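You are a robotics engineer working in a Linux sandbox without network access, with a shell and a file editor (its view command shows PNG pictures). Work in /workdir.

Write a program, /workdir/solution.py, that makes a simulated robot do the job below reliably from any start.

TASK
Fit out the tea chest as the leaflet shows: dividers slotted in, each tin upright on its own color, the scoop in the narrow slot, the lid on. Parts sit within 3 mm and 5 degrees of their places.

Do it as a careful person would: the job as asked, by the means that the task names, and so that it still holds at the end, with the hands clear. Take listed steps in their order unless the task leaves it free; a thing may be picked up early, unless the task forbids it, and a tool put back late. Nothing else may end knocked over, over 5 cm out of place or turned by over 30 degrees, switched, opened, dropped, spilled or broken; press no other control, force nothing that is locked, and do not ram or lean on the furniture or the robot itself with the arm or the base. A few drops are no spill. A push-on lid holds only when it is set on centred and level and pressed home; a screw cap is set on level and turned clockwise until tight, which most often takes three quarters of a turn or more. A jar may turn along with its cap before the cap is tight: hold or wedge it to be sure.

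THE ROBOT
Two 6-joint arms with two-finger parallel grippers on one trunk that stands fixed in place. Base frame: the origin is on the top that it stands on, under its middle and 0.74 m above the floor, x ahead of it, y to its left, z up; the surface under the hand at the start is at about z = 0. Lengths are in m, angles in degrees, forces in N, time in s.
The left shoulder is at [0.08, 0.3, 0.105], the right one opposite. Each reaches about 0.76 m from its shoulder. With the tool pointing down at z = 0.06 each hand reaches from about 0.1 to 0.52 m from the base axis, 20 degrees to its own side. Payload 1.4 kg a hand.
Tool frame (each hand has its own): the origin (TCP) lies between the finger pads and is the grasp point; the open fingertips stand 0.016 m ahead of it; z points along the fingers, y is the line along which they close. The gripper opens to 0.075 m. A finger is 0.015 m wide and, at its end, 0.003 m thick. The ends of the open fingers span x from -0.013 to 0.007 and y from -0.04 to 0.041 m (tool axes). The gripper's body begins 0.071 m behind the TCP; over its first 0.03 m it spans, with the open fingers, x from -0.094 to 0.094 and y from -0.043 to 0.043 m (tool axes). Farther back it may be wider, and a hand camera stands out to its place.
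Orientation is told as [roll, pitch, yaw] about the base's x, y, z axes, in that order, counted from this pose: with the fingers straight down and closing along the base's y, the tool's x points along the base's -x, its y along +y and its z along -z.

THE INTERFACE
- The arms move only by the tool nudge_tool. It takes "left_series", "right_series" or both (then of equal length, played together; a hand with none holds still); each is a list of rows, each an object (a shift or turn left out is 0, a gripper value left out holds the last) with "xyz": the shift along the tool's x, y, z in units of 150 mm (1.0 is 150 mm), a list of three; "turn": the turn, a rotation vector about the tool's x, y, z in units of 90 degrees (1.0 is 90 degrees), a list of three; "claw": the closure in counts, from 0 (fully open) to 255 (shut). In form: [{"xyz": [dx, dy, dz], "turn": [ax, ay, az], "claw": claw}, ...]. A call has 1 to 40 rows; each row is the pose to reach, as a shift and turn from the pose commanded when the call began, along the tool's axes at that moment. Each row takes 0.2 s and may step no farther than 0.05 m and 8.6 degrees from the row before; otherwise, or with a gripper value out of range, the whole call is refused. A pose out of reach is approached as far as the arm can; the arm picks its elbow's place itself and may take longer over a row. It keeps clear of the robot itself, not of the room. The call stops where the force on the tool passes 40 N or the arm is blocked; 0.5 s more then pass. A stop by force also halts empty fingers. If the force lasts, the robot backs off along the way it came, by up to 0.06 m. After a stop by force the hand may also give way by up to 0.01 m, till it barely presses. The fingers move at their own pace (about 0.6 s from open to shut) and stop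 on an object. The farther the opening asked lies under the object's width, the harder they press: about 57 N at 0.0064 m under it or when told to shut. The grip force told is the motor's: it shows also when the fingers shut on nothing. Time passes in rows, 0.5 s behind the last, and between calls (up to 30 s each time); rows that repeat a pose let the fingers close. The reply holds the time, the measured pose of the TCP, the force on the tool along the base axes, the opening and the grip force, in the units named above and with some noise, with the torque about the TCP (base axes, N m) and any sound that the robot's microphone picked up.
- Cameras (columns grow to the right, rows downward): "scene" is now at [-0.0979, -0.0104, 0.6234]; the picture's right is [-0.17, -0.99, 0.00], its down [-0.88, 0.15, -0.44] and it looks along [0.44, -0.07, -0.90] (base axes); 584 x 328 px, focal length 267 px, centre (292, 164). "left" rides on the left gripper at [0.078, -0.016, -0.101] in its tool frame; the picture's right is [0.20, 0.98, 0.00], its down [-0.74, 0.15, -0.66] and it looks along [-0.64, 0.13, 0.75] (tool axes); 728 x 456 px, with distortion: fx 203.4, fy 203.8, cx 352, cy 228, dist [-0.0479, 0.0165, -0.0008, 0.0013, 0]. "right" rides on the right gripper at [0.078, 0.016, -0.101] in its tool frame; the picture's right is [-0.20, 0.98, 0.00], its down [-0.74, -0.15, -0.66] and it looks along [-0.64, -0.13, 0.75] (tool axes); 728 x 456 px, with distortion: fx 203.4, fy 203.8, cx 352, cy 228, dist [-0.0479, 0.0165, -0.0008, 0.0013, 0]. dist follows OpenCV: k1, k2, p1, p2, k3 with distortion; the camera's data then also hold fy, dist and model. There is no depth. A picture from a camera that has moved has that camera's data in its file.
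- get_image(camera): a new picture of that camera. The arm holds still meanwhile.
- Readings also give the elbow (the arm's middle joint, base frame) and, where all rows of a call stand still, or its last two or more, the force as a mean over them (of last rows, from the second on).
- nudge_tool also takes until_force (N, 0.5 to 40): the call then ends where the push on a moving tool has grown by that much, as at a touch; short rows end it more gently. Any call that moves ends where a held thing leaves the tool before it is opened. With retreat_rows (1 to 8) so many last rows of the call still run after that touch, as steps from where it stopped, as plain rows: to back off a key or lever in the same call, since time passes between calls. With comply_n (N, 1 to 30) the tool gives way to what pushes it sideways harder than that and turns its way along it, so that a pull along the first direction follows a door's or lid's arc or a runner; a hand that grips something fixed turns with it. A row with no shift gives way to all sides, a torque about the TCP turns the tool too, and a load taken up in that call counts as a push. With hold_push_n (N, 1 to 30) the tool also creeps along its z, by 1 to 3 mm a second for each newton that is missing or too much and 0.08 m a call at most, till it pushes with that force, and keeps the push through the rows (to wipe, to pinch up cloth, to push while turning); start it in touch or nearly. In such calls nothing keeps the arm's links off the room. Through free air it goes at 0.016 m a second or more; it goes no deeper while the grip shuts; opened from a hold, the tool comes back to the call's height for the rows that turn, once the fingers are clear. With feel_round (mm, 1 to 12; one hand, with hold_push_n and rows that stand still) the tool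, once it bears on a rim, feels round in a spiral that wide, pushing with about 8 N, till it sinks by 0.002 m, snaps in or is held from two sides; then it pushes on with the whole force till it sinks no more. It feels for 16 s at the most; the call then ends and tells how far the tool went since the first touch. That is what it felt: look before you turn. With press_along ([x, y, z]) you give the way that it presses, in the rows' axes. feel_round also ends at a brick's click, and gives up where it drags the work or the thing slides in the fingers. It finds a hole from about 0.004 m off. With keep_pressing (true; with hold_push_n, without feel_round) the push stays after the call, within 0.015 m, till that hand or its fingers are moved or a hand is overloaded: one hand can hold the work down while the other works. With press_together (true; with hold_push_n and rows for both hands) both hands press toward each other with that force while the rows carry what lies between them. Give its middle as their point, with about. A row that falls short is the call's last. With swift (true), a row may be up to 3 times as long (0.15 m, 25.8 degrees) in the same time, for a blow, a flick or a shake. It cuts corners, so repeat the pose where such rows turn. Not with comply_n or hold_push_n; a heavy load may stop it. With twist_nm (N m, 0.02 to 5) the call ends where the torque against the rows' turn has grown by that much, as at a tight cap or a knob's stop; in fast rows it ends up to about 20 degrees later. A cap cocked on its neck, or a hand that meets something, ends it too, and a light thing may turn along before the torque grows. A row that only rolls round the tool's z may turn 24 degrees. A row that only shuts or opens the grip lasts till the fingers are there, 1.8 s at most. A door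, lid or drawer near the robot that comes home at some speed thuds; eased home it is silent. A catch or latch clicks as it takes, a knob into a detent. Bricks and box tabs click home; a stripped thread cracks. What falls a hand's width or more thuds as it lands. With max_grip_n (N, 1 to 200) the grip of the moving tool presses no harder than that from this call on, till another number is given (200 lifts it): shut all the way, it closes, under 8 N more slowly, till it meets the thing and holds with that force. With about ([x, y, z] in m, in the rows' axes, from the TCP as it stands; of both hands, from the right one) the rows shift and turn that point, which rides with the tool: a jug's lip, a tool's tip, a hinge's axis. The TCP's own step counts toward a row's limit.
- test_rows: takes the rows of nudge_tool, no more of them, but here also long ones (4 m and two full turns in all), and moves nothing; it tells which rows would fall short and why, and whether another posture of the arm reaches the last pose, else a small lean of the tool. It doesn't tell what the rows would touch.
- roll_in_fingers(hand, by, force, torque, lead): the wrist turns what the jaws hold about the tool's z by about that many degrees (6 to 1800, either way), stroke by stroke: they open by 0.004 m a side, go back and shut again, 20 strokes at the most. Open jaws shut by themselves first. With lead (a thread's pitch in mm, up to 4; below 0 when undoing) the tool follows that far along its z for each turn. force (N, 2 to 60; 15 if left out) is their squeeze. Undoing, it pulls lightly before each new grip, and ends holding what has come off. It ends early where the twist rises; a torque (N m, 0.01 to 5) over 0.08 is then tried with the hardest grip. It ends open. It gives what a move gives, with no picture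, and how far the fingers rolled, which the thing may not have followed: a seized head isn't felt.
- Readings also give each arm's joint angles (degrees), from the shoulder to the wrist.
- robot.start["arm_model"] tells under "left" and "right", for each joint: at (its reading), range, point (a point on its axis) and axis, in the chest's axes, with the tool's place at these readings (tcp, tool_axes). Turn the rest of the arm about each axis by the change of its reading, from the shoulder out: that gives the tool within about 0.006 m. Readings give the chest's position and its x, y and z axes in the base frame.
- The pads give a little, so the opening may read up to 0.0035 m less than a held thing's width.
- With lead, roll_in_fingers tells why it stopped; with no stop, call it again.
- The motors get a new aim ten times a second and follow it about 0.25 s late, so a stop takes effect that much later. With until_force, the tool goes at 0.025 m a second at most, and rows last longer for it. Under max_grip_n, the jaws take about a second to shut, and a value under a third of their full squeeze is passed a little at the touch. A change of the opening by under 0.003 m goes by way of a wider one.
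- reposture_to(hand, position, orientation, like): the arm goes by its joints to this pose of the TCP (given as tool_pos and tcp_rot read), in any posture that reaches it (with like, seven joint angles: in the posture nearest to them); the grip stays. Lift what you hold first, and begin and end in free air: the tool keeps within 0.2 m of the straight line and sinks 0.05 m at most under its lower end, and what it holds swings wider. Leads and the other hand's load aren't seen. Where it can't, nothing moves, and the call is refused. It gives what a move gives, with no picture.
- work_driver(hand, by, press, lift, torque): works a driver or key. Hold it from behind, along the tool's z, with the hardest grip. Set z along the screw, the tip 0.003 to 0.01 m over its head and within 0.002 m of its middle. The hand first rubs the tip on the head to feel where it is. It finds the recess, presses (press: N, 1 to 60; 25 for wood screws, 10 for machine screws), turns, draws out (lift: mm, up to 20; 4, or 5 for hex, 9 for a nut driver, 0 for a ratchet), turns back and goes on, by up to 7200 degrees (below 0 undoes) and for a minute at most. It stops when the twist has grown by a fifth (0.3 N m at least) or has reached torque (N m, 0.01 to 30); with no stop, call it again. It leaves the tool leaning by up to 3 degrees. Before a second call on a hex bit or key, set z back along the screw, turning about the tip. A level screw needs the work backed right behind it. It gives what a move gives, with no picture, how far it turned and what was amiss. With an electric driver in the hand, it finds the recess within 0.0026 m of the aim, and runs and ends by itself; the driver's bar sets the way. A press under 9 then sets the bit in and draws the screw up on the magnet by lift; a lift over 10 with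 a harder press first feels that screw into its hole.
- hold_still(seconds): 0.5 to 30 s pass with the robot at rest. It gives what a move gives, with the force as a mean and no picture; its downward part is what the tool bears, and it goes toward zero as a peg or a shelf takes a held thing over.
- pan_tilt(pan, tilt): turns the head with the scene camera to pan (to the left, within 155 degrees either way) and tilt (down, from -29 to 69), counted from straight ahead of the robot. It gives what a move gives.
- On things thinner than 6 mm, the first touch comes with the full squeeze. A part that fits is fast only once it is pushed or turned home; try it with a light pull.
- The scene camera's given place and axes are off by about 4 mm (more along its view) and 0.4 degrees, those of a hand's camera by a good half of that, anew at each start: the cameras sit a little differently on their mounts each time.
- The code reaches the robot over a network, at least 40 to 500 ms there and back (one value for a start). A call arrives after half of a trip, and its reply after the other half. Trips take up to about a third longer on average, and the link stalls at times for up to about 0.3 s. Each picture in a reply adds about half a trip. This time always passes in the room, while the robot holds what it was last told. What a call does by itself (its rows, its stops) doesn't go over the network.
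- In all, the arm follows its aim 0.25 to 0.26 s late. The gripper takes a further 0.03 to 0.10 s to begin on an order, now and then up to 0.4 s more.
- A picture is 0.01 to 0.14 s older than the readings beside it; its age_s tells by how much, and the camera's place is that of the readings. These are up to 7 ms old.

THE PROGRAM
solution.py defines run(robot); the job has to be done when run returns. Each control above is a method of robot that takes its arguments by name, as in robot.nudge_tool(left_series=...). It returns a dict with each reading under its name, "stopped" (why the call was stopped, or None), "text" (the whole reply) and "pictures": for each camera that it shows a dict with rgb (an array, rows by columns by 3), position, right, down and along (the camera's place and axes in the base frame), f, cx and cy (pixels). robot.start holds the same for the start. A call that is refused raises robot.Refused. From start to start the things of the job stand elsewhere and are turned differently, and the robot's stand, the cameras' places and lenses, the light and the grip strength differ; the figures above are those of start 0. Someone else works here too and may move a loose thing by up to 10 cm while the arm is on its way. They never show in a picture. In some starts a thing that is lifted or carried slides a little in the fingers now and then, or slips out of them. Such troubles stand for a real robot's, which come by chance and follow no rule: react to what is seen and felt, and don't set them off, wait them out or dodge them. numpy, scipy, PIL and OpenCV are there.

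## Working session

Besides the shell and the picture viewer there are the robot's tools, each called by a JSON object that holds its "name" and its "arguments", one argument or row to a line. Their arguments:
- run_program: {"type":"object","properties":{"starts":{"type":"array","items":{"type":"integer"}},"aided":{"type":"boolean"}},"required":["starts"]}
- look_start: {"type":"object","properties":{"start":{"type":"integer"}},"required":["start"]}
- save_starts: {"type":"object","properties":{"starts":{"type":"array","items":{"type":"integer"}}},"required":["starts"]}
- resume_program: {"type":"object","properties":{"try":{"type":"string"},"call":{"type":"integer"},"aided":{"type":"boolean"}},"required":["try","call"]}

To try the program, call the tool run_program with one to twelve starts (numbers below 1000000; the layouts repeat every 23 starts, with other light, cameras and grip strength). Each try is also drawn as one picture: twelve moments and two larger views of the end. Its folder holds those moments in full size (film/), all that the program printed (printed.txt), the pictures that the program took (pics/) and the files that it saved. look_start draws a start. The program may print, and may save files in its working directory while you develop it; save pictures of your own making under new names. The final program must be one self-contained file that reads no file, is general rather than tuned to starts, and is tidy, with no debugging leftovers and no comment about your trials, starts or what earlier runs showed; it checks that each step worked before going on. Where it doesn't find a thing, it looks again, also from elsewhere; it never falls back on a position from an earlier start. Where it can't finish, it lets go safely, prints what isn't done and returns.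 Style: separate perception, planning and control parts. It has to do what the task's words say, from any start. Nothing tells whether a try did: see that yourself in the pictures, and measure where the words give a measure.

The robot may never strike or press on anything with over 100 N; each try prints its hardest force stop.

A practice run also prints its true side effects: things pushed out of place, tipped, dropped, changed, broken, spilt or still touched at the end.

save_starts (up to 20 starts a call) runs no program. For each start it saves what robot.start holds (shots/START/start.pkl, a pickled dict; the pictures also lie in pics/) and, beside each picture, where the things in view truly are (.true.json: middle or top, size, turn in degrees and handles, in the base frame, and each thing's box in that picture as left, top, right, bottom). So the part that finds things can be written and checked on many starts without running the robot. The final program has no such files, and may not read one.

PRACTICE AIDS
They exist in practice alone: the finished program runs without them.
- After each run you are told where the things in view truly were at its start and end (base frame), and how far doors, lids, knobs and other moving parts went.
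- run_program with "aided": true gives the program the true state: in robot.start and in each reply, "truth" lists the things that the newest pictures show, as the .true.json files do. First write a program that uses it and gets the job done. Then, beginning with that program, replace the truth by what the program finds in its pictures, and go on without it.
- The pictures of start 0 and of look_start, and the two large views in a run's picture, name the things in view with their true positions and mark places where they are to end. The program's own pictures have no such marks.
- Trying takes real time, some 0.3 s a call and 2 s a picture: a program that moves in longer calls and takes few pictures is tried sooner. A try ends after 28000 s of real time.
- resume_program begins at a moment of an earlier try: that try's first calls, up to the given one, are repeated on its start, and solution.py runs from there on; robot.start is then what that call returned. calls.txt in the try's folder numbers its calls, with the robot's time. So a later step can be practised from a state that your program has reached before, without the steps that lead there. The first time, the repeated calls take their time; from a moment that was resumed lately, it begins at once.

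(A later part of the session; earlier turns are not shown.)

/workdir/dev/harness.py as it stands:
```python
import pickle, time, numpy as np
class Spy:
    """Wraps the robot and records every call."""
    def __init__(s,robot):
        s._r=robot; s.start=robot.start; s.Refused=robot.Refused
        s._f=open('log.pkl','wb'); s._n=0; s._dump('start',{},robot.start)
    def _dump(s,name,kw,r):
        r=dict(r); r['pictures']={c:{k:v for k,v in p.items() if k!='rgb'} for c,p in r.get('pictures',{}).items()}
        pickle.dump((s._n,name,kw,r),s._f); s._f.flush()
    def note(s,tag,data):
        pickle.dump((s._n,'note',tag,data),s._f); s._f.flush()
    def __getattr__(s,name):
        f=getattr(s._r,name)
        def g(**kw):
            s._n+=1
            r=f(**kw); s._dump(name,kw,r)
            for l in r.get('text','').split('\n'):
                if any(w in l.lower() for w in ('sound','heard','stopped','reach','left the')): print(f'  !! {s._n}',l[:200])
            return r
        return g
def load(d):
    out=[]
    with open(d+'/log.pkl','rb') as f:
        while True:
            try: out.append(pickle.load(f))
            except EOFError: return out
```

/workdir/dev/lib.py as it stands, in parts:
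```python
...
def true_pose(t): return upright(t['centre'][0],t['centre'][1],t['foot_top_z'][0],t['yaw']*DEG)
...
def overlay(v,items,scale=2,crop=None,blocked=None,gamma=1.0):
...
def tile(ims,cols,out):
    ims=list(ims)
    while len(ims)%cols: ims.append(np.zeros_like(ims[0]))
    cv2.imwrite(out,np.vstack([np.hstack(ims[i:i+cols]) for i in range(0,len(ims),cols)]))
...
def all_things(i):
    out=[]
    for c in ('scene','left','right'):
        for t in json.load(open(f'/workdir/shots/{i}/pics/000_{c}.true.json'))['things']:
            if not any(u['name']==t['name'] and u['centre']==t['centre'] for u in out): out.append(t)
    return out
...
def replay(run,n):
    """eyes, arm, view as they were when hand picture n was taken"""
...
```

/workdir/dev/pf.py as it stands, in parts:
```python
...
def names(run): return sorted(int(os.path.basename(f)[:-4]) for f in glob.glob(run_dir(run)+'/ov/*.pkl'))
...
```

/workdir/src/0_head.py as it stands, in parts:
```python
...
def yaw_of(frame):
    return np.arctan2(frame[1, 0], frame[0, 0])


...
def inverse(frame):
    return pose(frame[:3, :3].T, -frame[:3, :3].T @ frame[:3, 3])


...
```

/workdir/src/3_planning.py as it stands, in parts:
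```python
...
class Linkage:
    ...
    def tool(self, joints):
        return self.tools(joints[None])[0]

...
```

```bash
cd /workdir; cat dev/lib.py dev/debug.py dev/p.sh dev/ov.py dev/zoom.py dev/x3.py dev/pf.py; cat solution.py
```

```text
"""dev: load the src parts as one module namespace"""
import glob, sys, types, pickle, json
sys.path.insert(0,'/workdir/dev')
def source(): return ''.join(l for f in sorted(glob.glob('/workdir/src/*.py')) for l in open(f) if '#DBG' not in l)
_ns={}
for _f in sorted(glob.glob('/workdir/src/*.py')): exec(compile(open(_f).read(),_f,'exec'),globals())
from harness import load
from pf import pic_file, names, run_dir
np.set_printoptions(precision=3,suppress=True,linewidth=200)
def read_pose(r,h): return pose(Rotation.from_euler('xyz',r[h+'_tcp_rot'],degrees=True).as_matrix()@TOOL_DOWN,r[h+'_tool_pos'])
def true_pose(t): return upright(t['centre'][0],t['centre'][1],t['foot_top_z'][0],t['yaw']*DEG)
def run_views(d):
    L=load(d); fs=[f for f in sorted(glob.glob(d+'/pics/*.png'),key=lambda f:int(f.split('/')[-1].split('_')[0])) if not f.split('/')[-1].startswith('000_')]
    out=[]; last=None; i=0
    for n,name,kw,r in L:
        if name=='note': continue
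        if 'left_tool_pos' in r: last=r
        if name=='get_image':
            c=kw['camera']; p=dict(r['pictures'][c]); p['rgb']=cv2.imread(fs[i])[:,:,::-1].copy(); v=View(p); v.name=fs[i].split('/')[-1][:-4]; v.cam=c; v.state=last; v.truth=r.get('truth'); v.pic=p; v.n=n
            if c!='scene': v.tool=read_pose(last,c); v.block_hand(v.tool,last[c+'_width'])
            out.append(v); i+=1
    return out
def overlay(v,items,scale=2,crop=None,blocked=None,gamma=1.0):
    im=(255*(v.pic['rgb'][:,:,::-1]/255.)**gamma).astype(np.uint8); im=cv2.resize(im,None,fx=scale,fy=scale,interpolation=cv2.INTER_CUBIC)
    b=v.blocked if blocked is None else blocked
    cs,_=cv2.findContours(cv2.resize(b,im.shape[1::-1],interpolation=cv2.INTER_NEAREST),cv2.RETR_LIST,cv2.CHAIN_APPROX_SIMPLE); cv2.drawContours(im,cs,-1,(255,128,0),1)
    allp=[]
    for shape,T in items:
        e=shape.edges[~hidden_by(shape.solids,shape.edges[:,:3],carry(inverse(T),v.pose[:3,3]))]; e=np.vstack([e,lump_outlines(v,shape,T)]); e=e[v.shows(carry(T,e[:,:3]),b)]
        if not len(e): continue
        f,n,c=match_edges(v,e,T,1.5); u=v.pixels(carry(T,e[:,:3])); r=((u-f)*n).sum(1); allp.append(u)
        for p,x,k in zip(u,r,c):
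            x0,y0=((p+0.5)*scale-0.5).round().astype(int); cv2.circle(im,(int(x0),int(y0)),1,(0,255,0) if abs(x)<0.7 and k>0.03 else (0,0,255),-1)
    if crop and allp:
        u=np.vstack(allp); c=(u.min(0)+u.max(0))/2; x0=int(np.clip(c[0]-crop[0]/2,0,v.size[0]-crop[0])*scale); y0=int(np.clip(c[1]-crop[1]/2,0,v.size[1]-crop[1])*scale); im=im[y0:y0+int(crop[1]*scale),x0:x0+int(crop[0]*scale)]
    elif crop: im=im[:int(crop[1]*scale),:int(crop[0]*scale)]
    im=im[::-1,::-1].copy() if v.cam!='scene' else im.copy()
    cv2.putText(im,v.name,(4,14),0,0.5,(0,255,255)); return im
def tile(ims,cols,out):
    ims=list(ims)
    while len(ims)%cols: ims.append(np.zeros_like(ims[0]))
    cv2.imwrite(out,np.vstack([np.hstack(ims[i:i+cols]) for i in range(0,len(ims),cols)]))
def shot(i,c):
    s=pickle.load(open(f'/workdir/shots/{i}/start.pkl','rb')); v=View(s['pictures'][c]); v.pic=s['pictures'][c]; v.cam=c; v.name=f'{i}{c}'; v.state=s
    v.truth=json.load(open(f'/workdir/shots/{i}/pics/000_{c}.true.json'))['things']
    if c!='scene': v.tool=read_pose(s,c)
    return v
def multi(v,shape,guess,spread,n=12,seed=0,**kw):
    rng=np.random.default_rng(seed); best=None
    for k in range(n):
        f=fit_shape(v,shape,guess,spread,start=rng.normal(size=6)*np.array(spread)*0.6*(k>0),**kw)
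        if best is None or f.points>best.points: best=f
    return best
def all_things(i):
    out=[]
    for c in ('scene','left','right'):
        for t in json.load(open(f'/workdir/shots/{i}/pics/000_{c}.true.json'))['things']:
            if not any(u['name']==t['name'] and u['centre']==t['centre'] for u in out): out.append(t)
    return out
def fill_truth(w,things):
    names={'tea chest':w.chest,'tea scoop':w.scoop,'tea chest lid':w.lid}
    for t in w.tins: names[t.name.replace(' tin',' tea tin')]=t
    for t in things:
        if t['name'] in names: names[t['name']].move_to(true_pose(t))
        if t['name']=='long divider': w.rest.move_to(true_pose(t)@inverse(upright(0,REST_PITCH,REST_TOP)))
        if t['name']=='leaflet' and abs(t['centre'][1])<0.4 and not w.leaflets: w.leaflets=[Leaflet()]; w.leaflets[0].pose=upright(t['centre'][0]-0.0965,t['centre'][1])

def replay(run,n):
    """eyes, arm, view as they were when hand picture n was taken"""
    d=glob.glob(f'/workdir/runs/{run}*')[0]
    eyes,side,p=pickle.load(open(f'{d}/ov/{n:03d}.pkl','rb')); arm=eyes.arms[side]
    p['rgb']=cv2.imread(pic_file(run,n))[:,:,::-1].copy()
    for a,b in zip(eyes.workplace.parts,Workplace().parts):
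        for k,x in b.__dict__.items():
            if k not in('pose','contents'): setattr(a,k,x)
    v=View(p); v.pic=p; v.cam=arm.name; v.name=f'{run}:{n}'; v.items=[]; v.pose=arm.tool@eyes.mounts[side]; v.block_hand(arm.tool,arm.width)
    return eyes,arm,v
"""dev wrapper: runs the src program with logging and overlays"""
import lib, time, traceback, os, pickle
from lib import *
from harness import Spy
def go(robot, main=None):
    out0=sys.stdout; sys.stdout=open("trace.txt","w",buffering=1)
    spy=Spy(robot); os.makedirs('ov',exist_ok=True); t0=time.time()
    pic0=Eyes.picture
    def picture(self,camera):
        p=self.robot.get_image(camera=camera)['pictures'][camera]; v=View(p); v.pic=p; v.cam=camera; v.name=f'{spy._n:03d}'; v.items=[]; return v
    Eyes.picture=picture
    last={}
    hv0=Eyes.hand_view
    def hand_view(self,arm):
        v=hv0(self,arm); rs=[o.robot for o in (self,*self.arms.values())]
        for o in (self,*self.arms.values()): o.robot=None
        ov,self.overview=self.overview,None
        pickle.dump((self,arm.side,{k:x for k,x in v.pic.items() if k!='rgb'}),open(f'ov/{v.name}.pkl','wb'))
        self.overview=ov
        for o in (self,*self.arms.values()): o.robot=spy
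        return v
    Eyes.hand_view=hand_view
    def flush():
        v=last.pop('v',None)
        if v is not None and v.items:
            cv2.imwrite(f'ov/{v.name}.jpg',overlay(v,v.items,2,blocked=v.blocked),[1,88])
    def add(v,shape,T):
        if last.get('v') is not v: flush()
        last['v']=v; v.items.append((shape,T))
    m0=Eyes.measure
    def measure(self,view,thing,reach):
        f=m0(self,view,thing,reach); add(view,thing.shape,f.pose@np.eye(4)); view.items[-1]=(thing.shape,inverse(view.pose)@f.pose)
        d=inverse(thing.pose)@f.pose
        print(f'    [{view.name}] {thing.name} r{reach} sup {f.support:.2f} n {f.points} d',(d[:3,3]*1000).round(1),np.degrees(turn_of(d)).round(1)); return f
    Eyes.measure=measure
    f0=lib.fit_shape
    state={}
    def fit_shape_(view,shape,*a,**k):
        f=f0(view,shape,*a,**k); state.setdefault('fits',[]).append(f); return f
    lib.fit_shape=fit_shape_
    w0=Eyes.locate_within
    def locate_within(self,view,*a):
        if last.get('v') is not view: flush()
        last['v']=view; return w0(self,view,*a)
    Eyes.locate_within=locate_within
    h0=Eyes.locate_held
    def locate_held(self,arm,view,*a,**k):
        old=arm.held; state['fits']=[]
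        try: return h0(self,arm,view,*a,**k)
        finally:
            f=max(state['fits'][1:],key=merit); add(view,arm.part.shape,inverse(view.pose)@arm.tool@arm.held); d=(inverse(arm.tool)@f.pose)@inverse(old)
            print(f'    [{view.name}] held {"same" if arm.held is old else "SLID"} {state["fits"][0].support:.2f} / {f.support:.2f} n {f.points} tries {len(state["fits"])} d',(d[:3,3]*1000).round(1),np.degrees(turn_of(d)).round(1))
    Eyes.locate_held=locate_held
    ov0=overlay
    def flush():
        v=last.pop('v',None)
        if v is not None and v.items:
            cv2.imwrite(f'ov/{v.name}.jpg',ov0(v,[(s,v.pose@T) for s,T in v.items],2),[1,88])
    try: (main or lib.run)(spy)
    except Exception: traceback.print_exc(file=sys.stdout)
    flush(); print("real time",round(time.time()-t0)); sys.stdout=out0
#!/bin/bash
# compact print of runs: p.sh PREFIX [grep -v pattern]
for d in /workdir/runs/$1*; do echo "== $d"; grep -Ev "${2:-^    \[.*(r0 sup 0\.[789]|held same)}" $d/trace.txt | cut -c1-170; done
import sys,glob,cv2,numpy as np
d=sys.argv[1]; names=sys.argv[2].split(','); cols=int(sys.argv[3]) if len(sys.argv)>3 else 2; sc=float(sys.argv[4]) if len(sys.argv)>4 else .6
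crop=[int(x) for x in sys.argv[5].split(',')] if len(sys.argv)>5 else None
ims=[]
for n in names:
    im=cv2.imread(glob.glob(f'/workdir/runs/{d}*/ov/{int(n):03d}.jpg')[0])
    if crop: im=im[crop[1]:crop[3],crop[0]:crop[2]].copy(); cv2.putText(im,n,(4,20),0,.7,(0,255,255),2)
    ims.append(cv2.resize(im,None,fx=sc,fy=sc,interpolation=cv2.INTER_AREA))
while len(ims)%cols: ims.append(ims[0]*0)
cv2.imwrite('/workdir/view/a.png',np.vstack([np.hstack(ims[i:i+cols]) for i in range(0,len(ims),cols)]))
import sys,glob,cv2,numpy as np
from pf import *
d=sys.argv[1]; names=sys.argv[2].split(','); cols=int(sys.argv[3]); sc=float(sys.argv[4]); crop=[int(x) for x in sys.argv[5].split(',')] if len(sys.argv)>5 else None
ims=[]
for n in names:
    f=pic_file(d,n); im=cv2.imread(f)
    if 'scene' not in f: im=im[::-1,::-1]
    if crop: im=im[crop[1]:crop[3],crop[0]:crop[2]]
    im=cv2.resize(im,None,fx=sc,fy=sc,interpolation=cv2.INTER_CUBIC); cv2.putText(im,n,(4,20),0,.7,(0,255,255),2); ims.append(im)
while len(ims)%cols: ims.append(ims[0]*0)
cv2.imwrite('/workdir/view/a.png',np.vstack([np.hstack(ims[i:i+cols]) for i in range(0,len(ims),cols)]))
from lib import *
def main(robot):
    J=Job(robot); w=J.workplace
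    J.find([w.chest,w.lid,w.rest,*w.tins,w.scoop])
    J.fit_in(w.dividers[0]); J.fit_in(w.dividers[1]); print(np.degrees(J.arms[-1].calibration.offsets))
    J.fit_in(w.lid); print(np.degrees(J.arms[-1].calibration.offsets))
import glob,os
def run_dir(run): return sorted(glob.glob(f'/workdir/runs/{run}*'))[0]
def names(run): return sorted(int(os.path.basename(f)[:-4]) for f in glob.glob(run_dir(run)+'/ov/*.pkl'))
def pic_file(run,n):
    fs=[f for f in glob.glob(run_dir(run)+'/pics/*.png') if 'scene' not in f and not os.path.basename(f).startswith('000_')]
    fs.sort(key=lambda f:int(os.path.basename(f).split('_')[0]))
    return fs[names(run).index(int(n))]
import sys; sys.path.insert(0,'/workdir/dev')
import debug, x3
def run(robot): debug.go(robot, x3.main)
```

```bash
cd /workdir; ls runs | tail -8; grep -n "" runs/020_start13/trace.txt | sed -n 1,90p | cut -c1-150
```

```text
017_start5
018_start0
018_start5
019_start5
020_start1
020_start13
020_start5
020_start9
1:  find 006 {'chest': 1.04, 'lid': 1.08, 'divide': 1.18, 'blue t': 0.42, 'green ': 0.96, 'red ti': 0.99, 'black ': 0.72, 'purple': 0.95, 'yellow': 0.
2:  find 008 {'blue t': 0.84, 'black ': 0.72}
3:  find 010 {'blue t': 0.84, 'black ': 0.75}
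4:  find 013 {'black ': 0.75}
5:  find 015 {'black ': 0.75}
6:  find 017 {'black ': 0.76}
7:  find 019 {'black ': 0.76}
8:  find 023 {'black ': 0.76}
9:  find 025 {'black ': 0.76}
10:  find 027 {'black ': 0.76}
11:  find 029 {'black ': 0.76}
12:  find 033 {'black ': 0.76}
13:  find 035 {'black ': 0.76}
14:  find 037 {'black ': 0.76}
15:  find 039 {'black ': 0.76}
16:  find 043 {}
17:  plan long divider -1  0.2
18:    [045] divider rest r0 sup 0.77 n 417 d [ 1.2 -2.5  0.8] [-1.1  2.1 -0.1]
19:    [045] long divider within sup 0.79 n 173 [0.72 0.01 0.02] [ 0.1  0.  -0. ]
20:    [047] divider rest r0 sup 0.77 n 408 d [-0.7  0.   0.4] [-0.2 -0.  -0.1]
21:    [047] long divider within sup 0.73 n 160 [-0.76 -0.01  0.03] [ 0.  0. -0.]
22:    [050] divider rest r0 sup 0.73 n 309 d [-0.4 -0.2  0.3] [0.  0.  0.1]
23:    [050] long divider within sup 0.83 n 72 [ 0.05 -0.06  0.02] [ 0.1  0.  -0.1]
24:  width 0.0043 held vs plan [-0.7 -0.1 -0.1] [-0.3  0.   0.1] [-38.   7. 116.  57.   0.  51.]
25:  plan long divider -1  0.12
26:  seat [ 22.  14. 107.  59.   0. -62.]
27:    [053] held same 0.79 / 0.78 n 68 tries 2 d [ 0.2  0.  -0.2] [-0.  -0.6  0. ]
28:    [053] chest r0 sup 0.92 n 875 d [ 2.3  4.3 -0.2] [ 0.1 -0.3  0.1]
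29:    [055] held same 0.76 / 0.79 n 67 tries 2 d [-1.6  0.  -0. ] [-0.  -0.3  0. ]
30:    [055] chest r0 sup 0.92 n 866 d [-0.3 -0.  -0.4] [-0.  -0.1 -0. ]
31:    [057] held same 0.78 / 0.84 n 75 tries 2 d [0.7 0.  0.3] [-0. -0.  0.]
32:    [057] chest r0 sup 0.88 n 800 d [-0.  -0.  -0.2] [-0.1 -0.2 -0. ]
33:   line [ 0.04 -0.1   0.06] [-0.2  -0.27 -0.09]
34:    [059] held same 0.78 / 0.80 n 68 tries 2 d [-1.1  0.   0.4] [-0.   0.8  0. ]
35:    [059] chest r0 sup 0.85 n 762 d [ 0.7 -0.2 -0.5] [-0.2  0.1 -0.2]
36:   sink 32 [-2.18  0.66  3.43] [-0.57  0.99  0.11]
37:    [061] held same 0.78 / 0.81 n 70 tries 2 d [-1.2  0.  -0. ] [-0.   0.7  0. ]
38:    [061] chest r0 sup 0.91 n 855 d [0.4 0.1 0.4] [ 0.1 -0.   0.1]
39:    [063] held same 0.74 / 0.73 n 64 tries 2 d [0.4 0.  0.2] [-0.   0.8  0. ]
40:    [063] chest r0 sup 0.88 n 803 d [-0.8 -0.1  0. ] [-0.1 -0.1  0.2]
41:   line [-0.96  0.51  0.39] [-0.05 -0.06 -0.15]
42:    [065] held same 0.78 / 0.75 n 66 tries 2 d [-0.2  0.  -0.1] [-0.   0.7  0. ]
43:    [065] chest r0 sup 0.87 n 800 d [ 0.3 -0.2 -0.1] [-0.  -0.1 -0.1]
44:   line [ 0.28 -0.34  0.15] [-0.23 -0.1   0.  ]
45:    [067] held same 0.78 / 0.79 n 69 tries 2 d [-0.2  0.   0.1] [-0.   1.1  0. ]
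46:    [067] chest r0 sup 0.85 n 764 d [ 0.4  0.4 -0.5] [-0.1  0.1 -0.3]
47:   sink 32 [-2.02  0.5   2.67] [-0.55  0.99  0.21]
48:    [069] held same 0.78 / 0.81 n 71 tries 2 d [-0.2  0.  -0. ] [-0.   1.2  0. ]
49:    [069] chest r0 sup 0.90 n 843 d [ 0.4 -0.2  0.6] [ 0.  -0.1  0.1]
50:    [071] held same 0.74 / 0.74 n 65 tries 2 d [-0.5  0.  -0.3] [0. 1. 0.]
51:    [071] chest r0 sup 0.88 n 802 d [-0.8 -0.  -0.2] [ 0.  -0.   0.1]
52:   line [-1.14  0.29 -0.09] [ 0.12 -0.2  -0.31]
53:    [073] held same 0.75 / 0.77 n 68 tries 2 d [0.2 0.  0.2] [0.  1.4 0. ]
54:    [073] chest r0 sup 0.88 n 800 d [-0.1 -0.1 -0.1] [-0.  -0.   0.1]
55:   line [ 0.14  0.12 -0.26] [-0.01  0.14 -0.13]
56:    [075] held same 0.79 / 0.80 n 67 tries 2 d [-1.1  0.  -0. ] [-0.   1.1  0. ]
57:    [075] chest r0 sup 0.85 n 757 d [ 0.4  0.1 -0.2] [-0.2  0.1 -0.3]
58:   sink 32 [-1.43  0.8   2.36] [-0.42  1.07  0.02]
59:    [077] held same 0.77 / 0.80 n 70 tries 2 d [-0.4  0.  -0.3] [-0.  1.  0.]
60:    [077] chest r0 sup 0.90 n 844 d [ 0.5 -0.1  0.5] [ 0.1 -0.   0.1]
61:    [079] held same 0.76 / 0.76 n 67 tries 2 d [-0.4  0.  -0.2] [-0.   1.2  0. ]
62:    [079] chest r0 sup 0.89 n 820 d [-1.  -0.  -0.1] [0.  0.  0.2]
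63:   line [-0.42 -0.27  0.47] [-0.09  0.08 -0.24]
64:    [081] held same 0.76 / 0.78 n 67 tries 2 d [-0.   0.   0.1] [-0.   1.3  0. ]
65:    [081] chest r0 sup 0.85 n 757 d [ 0.7  0.2 -0.5] [-0.2  0.1 -0.3]
66:   sink 32 [-1.75  0.77  2.74] [-0.28  0.8   0.05]
67:    [083] held same 0.77 / 0.75 n 66 tries 2 d [-0.2  0.  -0.1] [-0.   1.2  0. ]
68:    [083] chest r0 sup 0.91 n 847 d [0.5 0.2 0.6] [ 0.2 -0.   0. ]
69:    [085] held same 0.74 / 0.75 n 66 tries 2 d [-0.1  0.  -0.2] [-0.   1.2  0. ]
70:    [085] chest r0 sup 0.87 n 797 d [-1.3 -0.4 -0.1] [-0.   0.   0.3]
71:   line [-1.88 -0.36 -0.37] [-0.02 -0.02 -0.26]
72:    [087] held same 0.75 / 0.74 n 65 tries 2 d [0.2 0.  0.2] [0.  1.6 0. ]
73:    [087] chest r0 sup 0.87 n 797 d [ 0.1 -0.  -0.2] [-0.  -0.1 -0.1]
74:   line [-0.4   0.59  0.66] [ 0.03  0.04 -0.01]
75:    [089] held same 0.78 / 0.78 n 69 tries 2 d [0.2 0.  0.1] [-0.   1.5  0. ]
76:    [089] chest r0 sup 0.86 n 763 d [ 0.6  0.3 -0.1] [-0.1  0.1 -0.3]
77:   sink 32 [-1.4   0.76  2.43] [-0.17  0.97  0.12]
78:    [091] held same 0.77 / 0.80 n 70 tries 2 d [-0.4  0.  -0.2] [-0.   1.2  0. ]
79:    [091] chest r0 sup 0.91 n 844 d [0.5 0.1 0.3] [ 0.1 -0.   0.2]
80:  SETBACK the long divider doesn't go in
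81:  plan long divider -1  0.12
82:  seat [ 21.  15. 107.  59.   0. -62.]
83:    [094] held same 0.78 / 0.75 n 65 tries 2 d [-0.5  0.  -0.3] [0. 1. 0.]
84:    [094] chest r0 sup 0.91 n 873 d [-1.  -0.4  0.2] [0.1 0.1 0. ]
85:    [096] held same 0.78 / 0.74 n 65 tries 2 d [ 0.5  0.  -0.1] [0.  1.3 0. ]
86:    [096] chest r0 sup 0.91 n 860 d [-0.   0.1 -0.1] [ 0.  -0.1  0. ]
87:    [098] held same 0.79 / 0.77 n 68 tries 2 d [-0.2  0.   0.1] [0.  1.4 0. ]
88:    [098] chest r0 sup 0.88 n 804 d [-0.1  0.  -0.3] [ 0.  -0.1  0. ]
89:   line [-0.85  0.16 -0.34] [-0.17  0.04 -0.14]
90:    [100] held same 0.78 / 0.78 n 68 tries 2 d [0.3 0.  0.3] [-0.   1.5  0. ]
```

```bash
cd /workdir; python dev/zoom.py 020_start13 57,59,65,67 2 2.2 190,80,560,330; cp view/a.png view/b.png; python dev/ov.py 020_start13 57,59 1 1.3 380,160,1120,660
```

```text
(no output)
```

View /workdir/view/b.png

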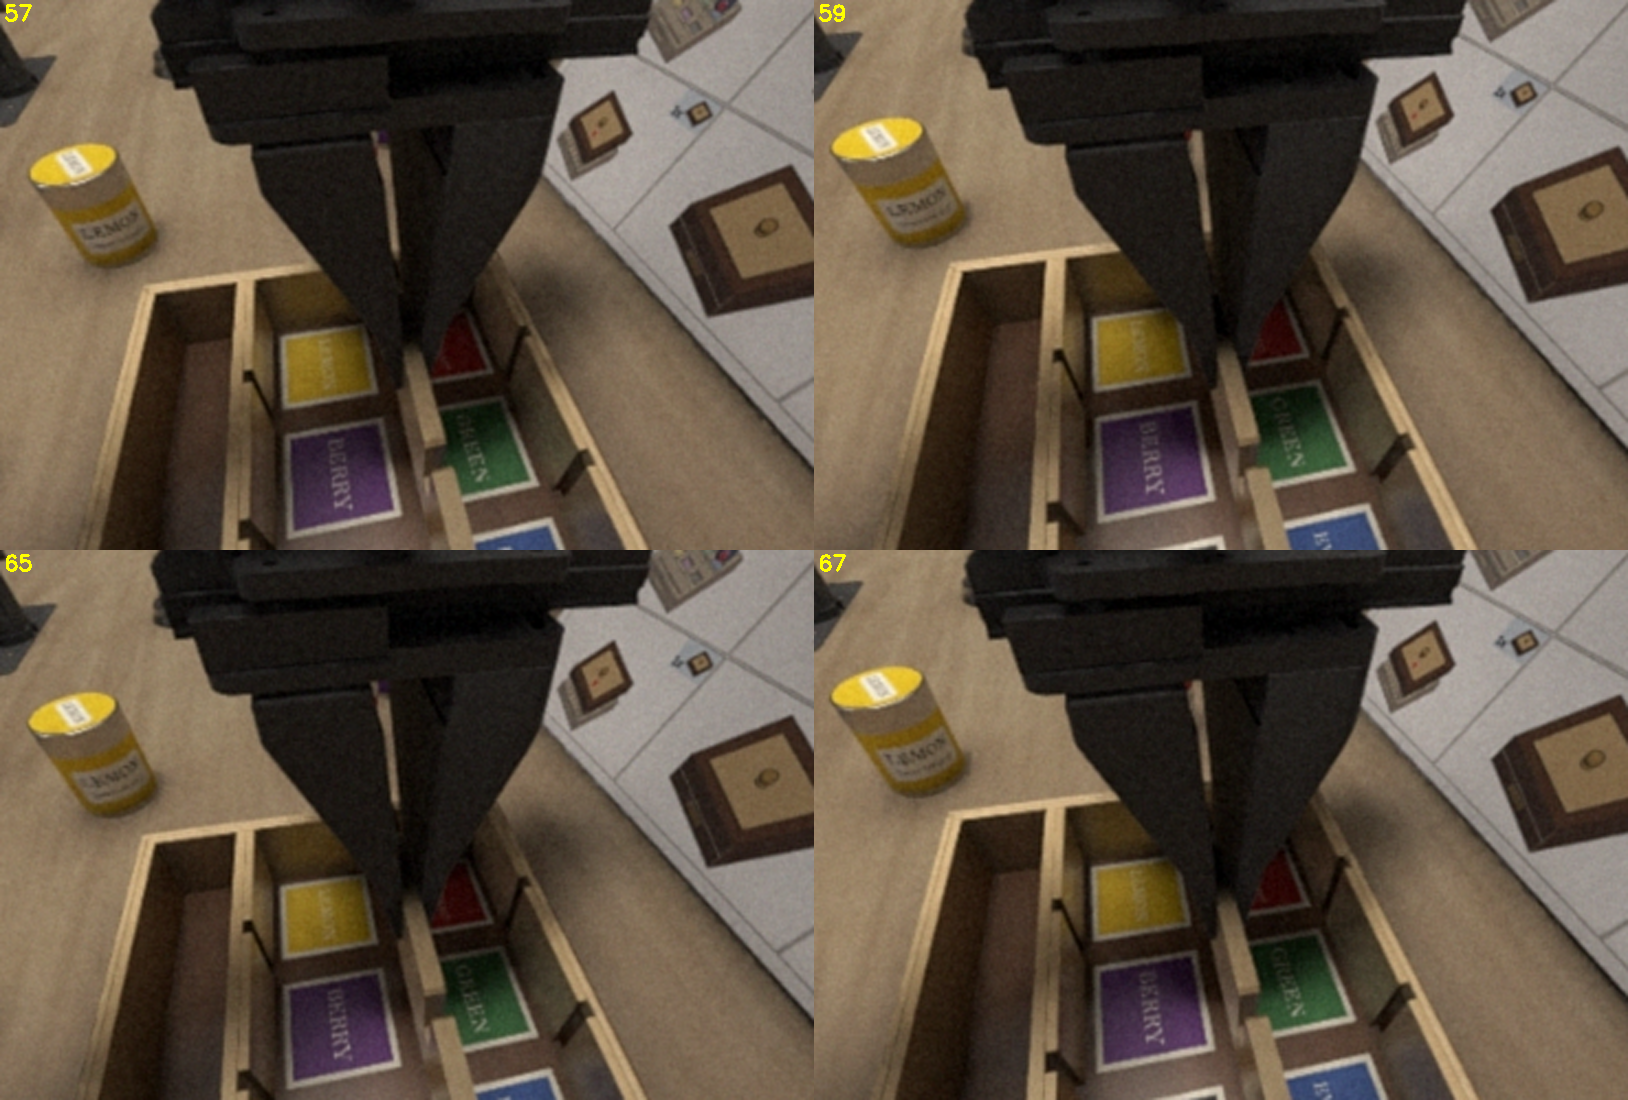

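View /workdir/view/a.png

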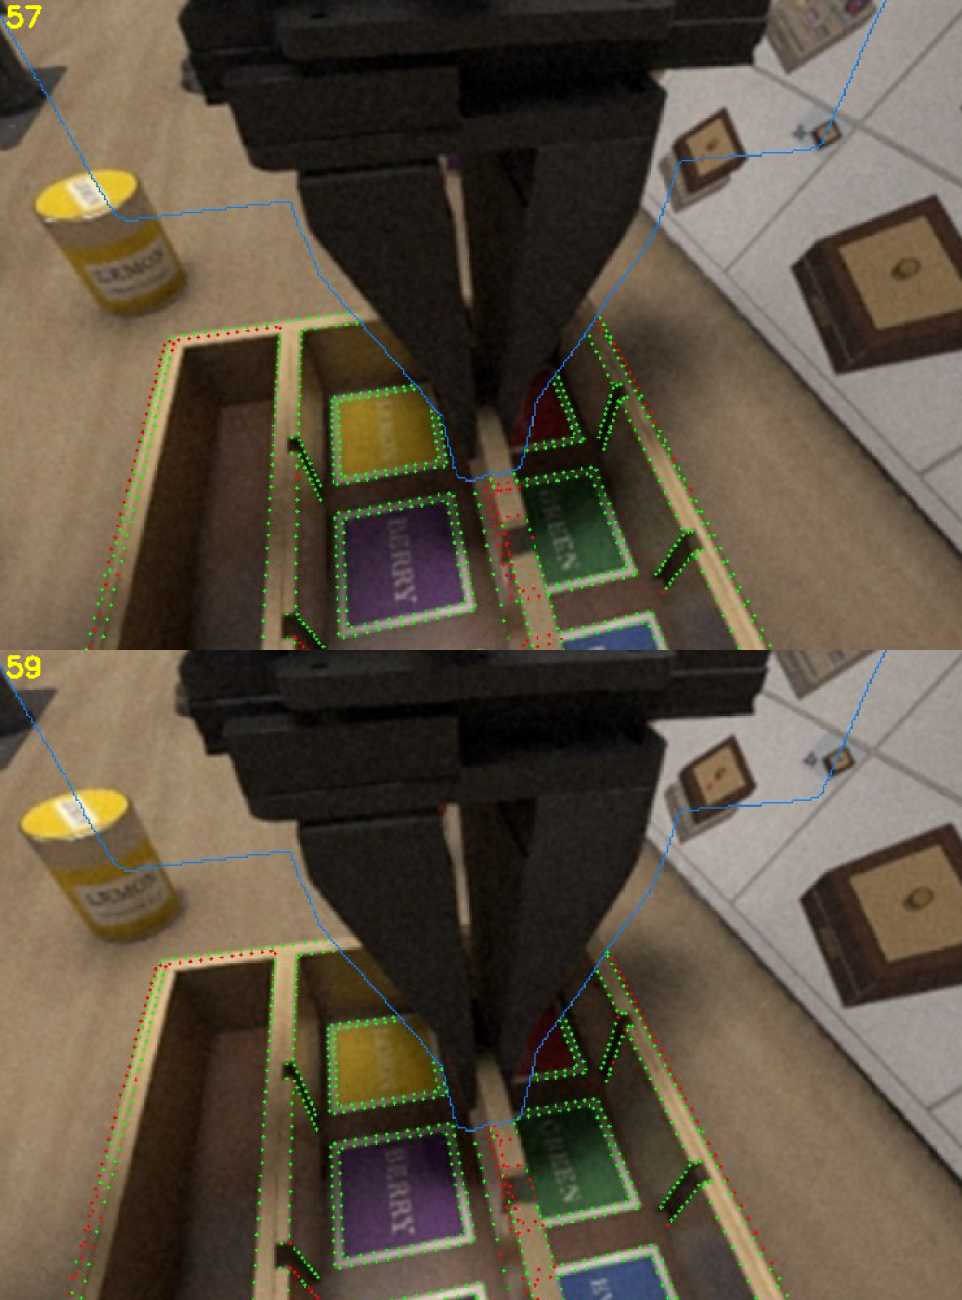

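```bash
cd /workdir/dev; cat > t12.py <<'E'
from lib import *
run=sys.argv[1]; ims=[]
for n in map(int,sys.argv[2].split(',')):
    eyes,arm,v=replay(run,n)
    part=arm.part or eyes.workplace.dividers[0]
    if arm.part is None:
        e2,a2,_=replay(run,names(run)[names(run).index(n)+1]); T=arm.tool@a2.held
    else: T=arm.tool@arm.held
    im=overlay(v,[(part.shape,T)],5,gamma=.7)
    ims.append(im[950:,1600:2400])
tile(ims,len(ims),'/workdir/view/a.png')
E
python t12.py 020_start13 50,57
```

```text
(no output)
```

View /workdir/view/a.png

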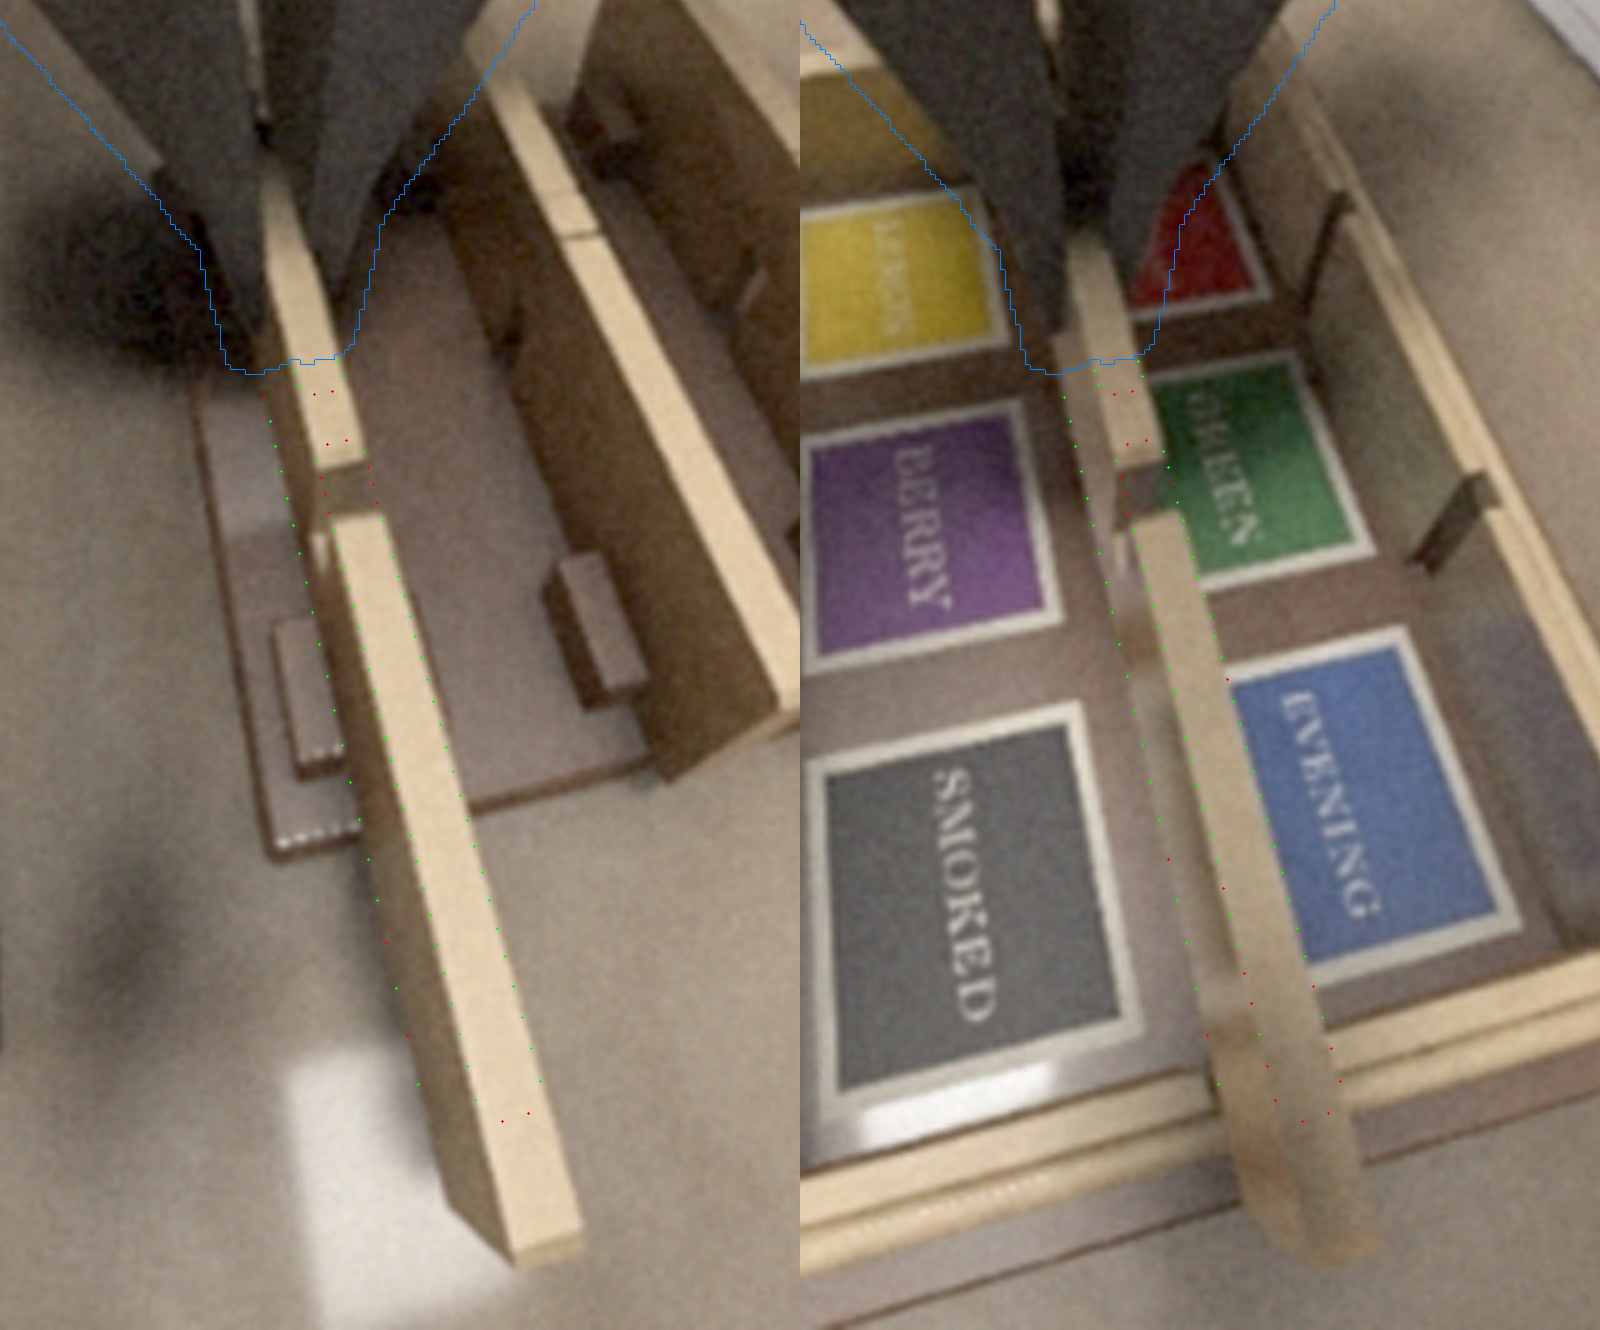

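```bash
cd /workdir/dev; ls ../shots | tr '\n' ' '; cat > t13.py <<'E'
from lib import *
import os
for i in sorted(int(x) for x in os.listdir('/workdir/shots')):
    T=all_things(i); d=[t for t in T if 'divider' in t['name']]
    if i==0: print(d)
    r=[t for t in d if 'rest' in t['name']]
    if not r: print(i,[t['name'] for t in d]); continue
    R=true_pose(r[0])
    print(i,[(t['name'][:5],((inverse(R)@true_pose(t))[:2,3]*1000).round(1).tolist(),round(np.degrees(yaw_of(inverse(R)@true_pose(t))))) for t in d if t is not r[0]])
E
python t13.py
```

```text
0 1 10 11 12 13 14 15 16 17 18 19 2 20 21 22 3 4 5 6 7 8 9 [{'name': 'long divider', 'centre': [0.226, -0.417, 0.027], 'size': [0.172, 0.005, 0.038], 'yaw': -87.0, 'tilt': 0, 'foot_top_z': [0.008, 0.046], 'box': [391, 122, 458, 142]}, {'name': 'short divider', 'centre': [0.19, -0.419, 0.027], 'size': [0.115, 0.005, 0.038], 'yaw': -87.0, 'tilt': 0, 'foot_top_z': [0.008, 0.046], 'box': [444, 135, 454, 144]}, {'name': 'short divider', 'centre': [0.154, -0.421, 0.027], 'size': [0.115, 0.005, 0.038], 'yaw': -87.0, 'tilt': 0, 'foot_top_z': [0.008, 0.046], 'box': [440, 147, 461, 158]}]
0 ['long divider', 'short divider', 'short divider']
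1 ['long divider', 'short divider', 'short divider']
2 ['long divider', 'short divider', 'short divider']
3 [('long ', [-0.2, 36.1], 0), ('short', [0.0, 0.0], 0), ('short', [-0.6, -36.6], 0)]
4 [('long ', [0.0, 36.2], 0), ('short', [0.0, 0.0], 0), ('short', [0.5, -35.4], 0)]
5 [('long ', [-0.1, 36.3], 0), ('short', [0.0, 0.0], 0), ('short', [-0.1, -35.4], 0)]
6 ['long divider', 'short divider', 'short divider']
7 ['long divider', 'short divider', 'short divider']
8 [('long ', [-0.5, 36.1], 0), ('short', [0.0, 0.0], 0), ('short', [-0.5, -36.1], 0)]
9 ['long divider', 'short divider', 'short divider']
10 [('long ', [-0.0, 36.4], 0), ('short', [0.0, 0.0], 0), ('short', [-0.2, -35.4], 0)]
11 [('long ', [-0.6, 36.3], 0), ('short', [0.0, 0.0], 0), ('short', [-0.4, -36.2], 0)]
12 [('long ', [-0.0, 35.8], 0), ('short', [0.0, 0.0], 0), ('short', [0.0, -35.8], 0)]
13 [('long ', [0.6, 36.0], 0), ('short', [0.0, 0.0], 0), ('short', [0.4, -36.0], 0)]
14 ['long divider', 'short divider', 'short divider']
15 ['long divider', 'short divider', 'short divider']
16 [('long ', [0.0, 36.0], 0), ('short', [0.0, 0.0], 0), ('short', [-1.0, -36.0], 0)]
17 [('long ', [-0.5, 35.9], 0), ('short', [0.0, 0.0], 0), ('short', [0.3, -36.9], 0)]
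18 [('long ', [0.1, 36.1], 0), ('short', [0.0, 0.0], 0), ('short', [-0.1, -36.1], 0)]
19 ['long divider', 'short divider']
20 ['long divider', 'short divider', 'short divider']
21 [('long ', [-0.5, 36.1], 0), ('short', [0.0, 0.0], 0), ('short', [0.5, -36.1], 0)]
22 ['long divider', 'short divider', 'short divider']
```

```bash
cd /workdir; python dev/ov.py 020_start13 45,47,50 3 0.9 460,300,1060,900
```

```text
(no output)
```

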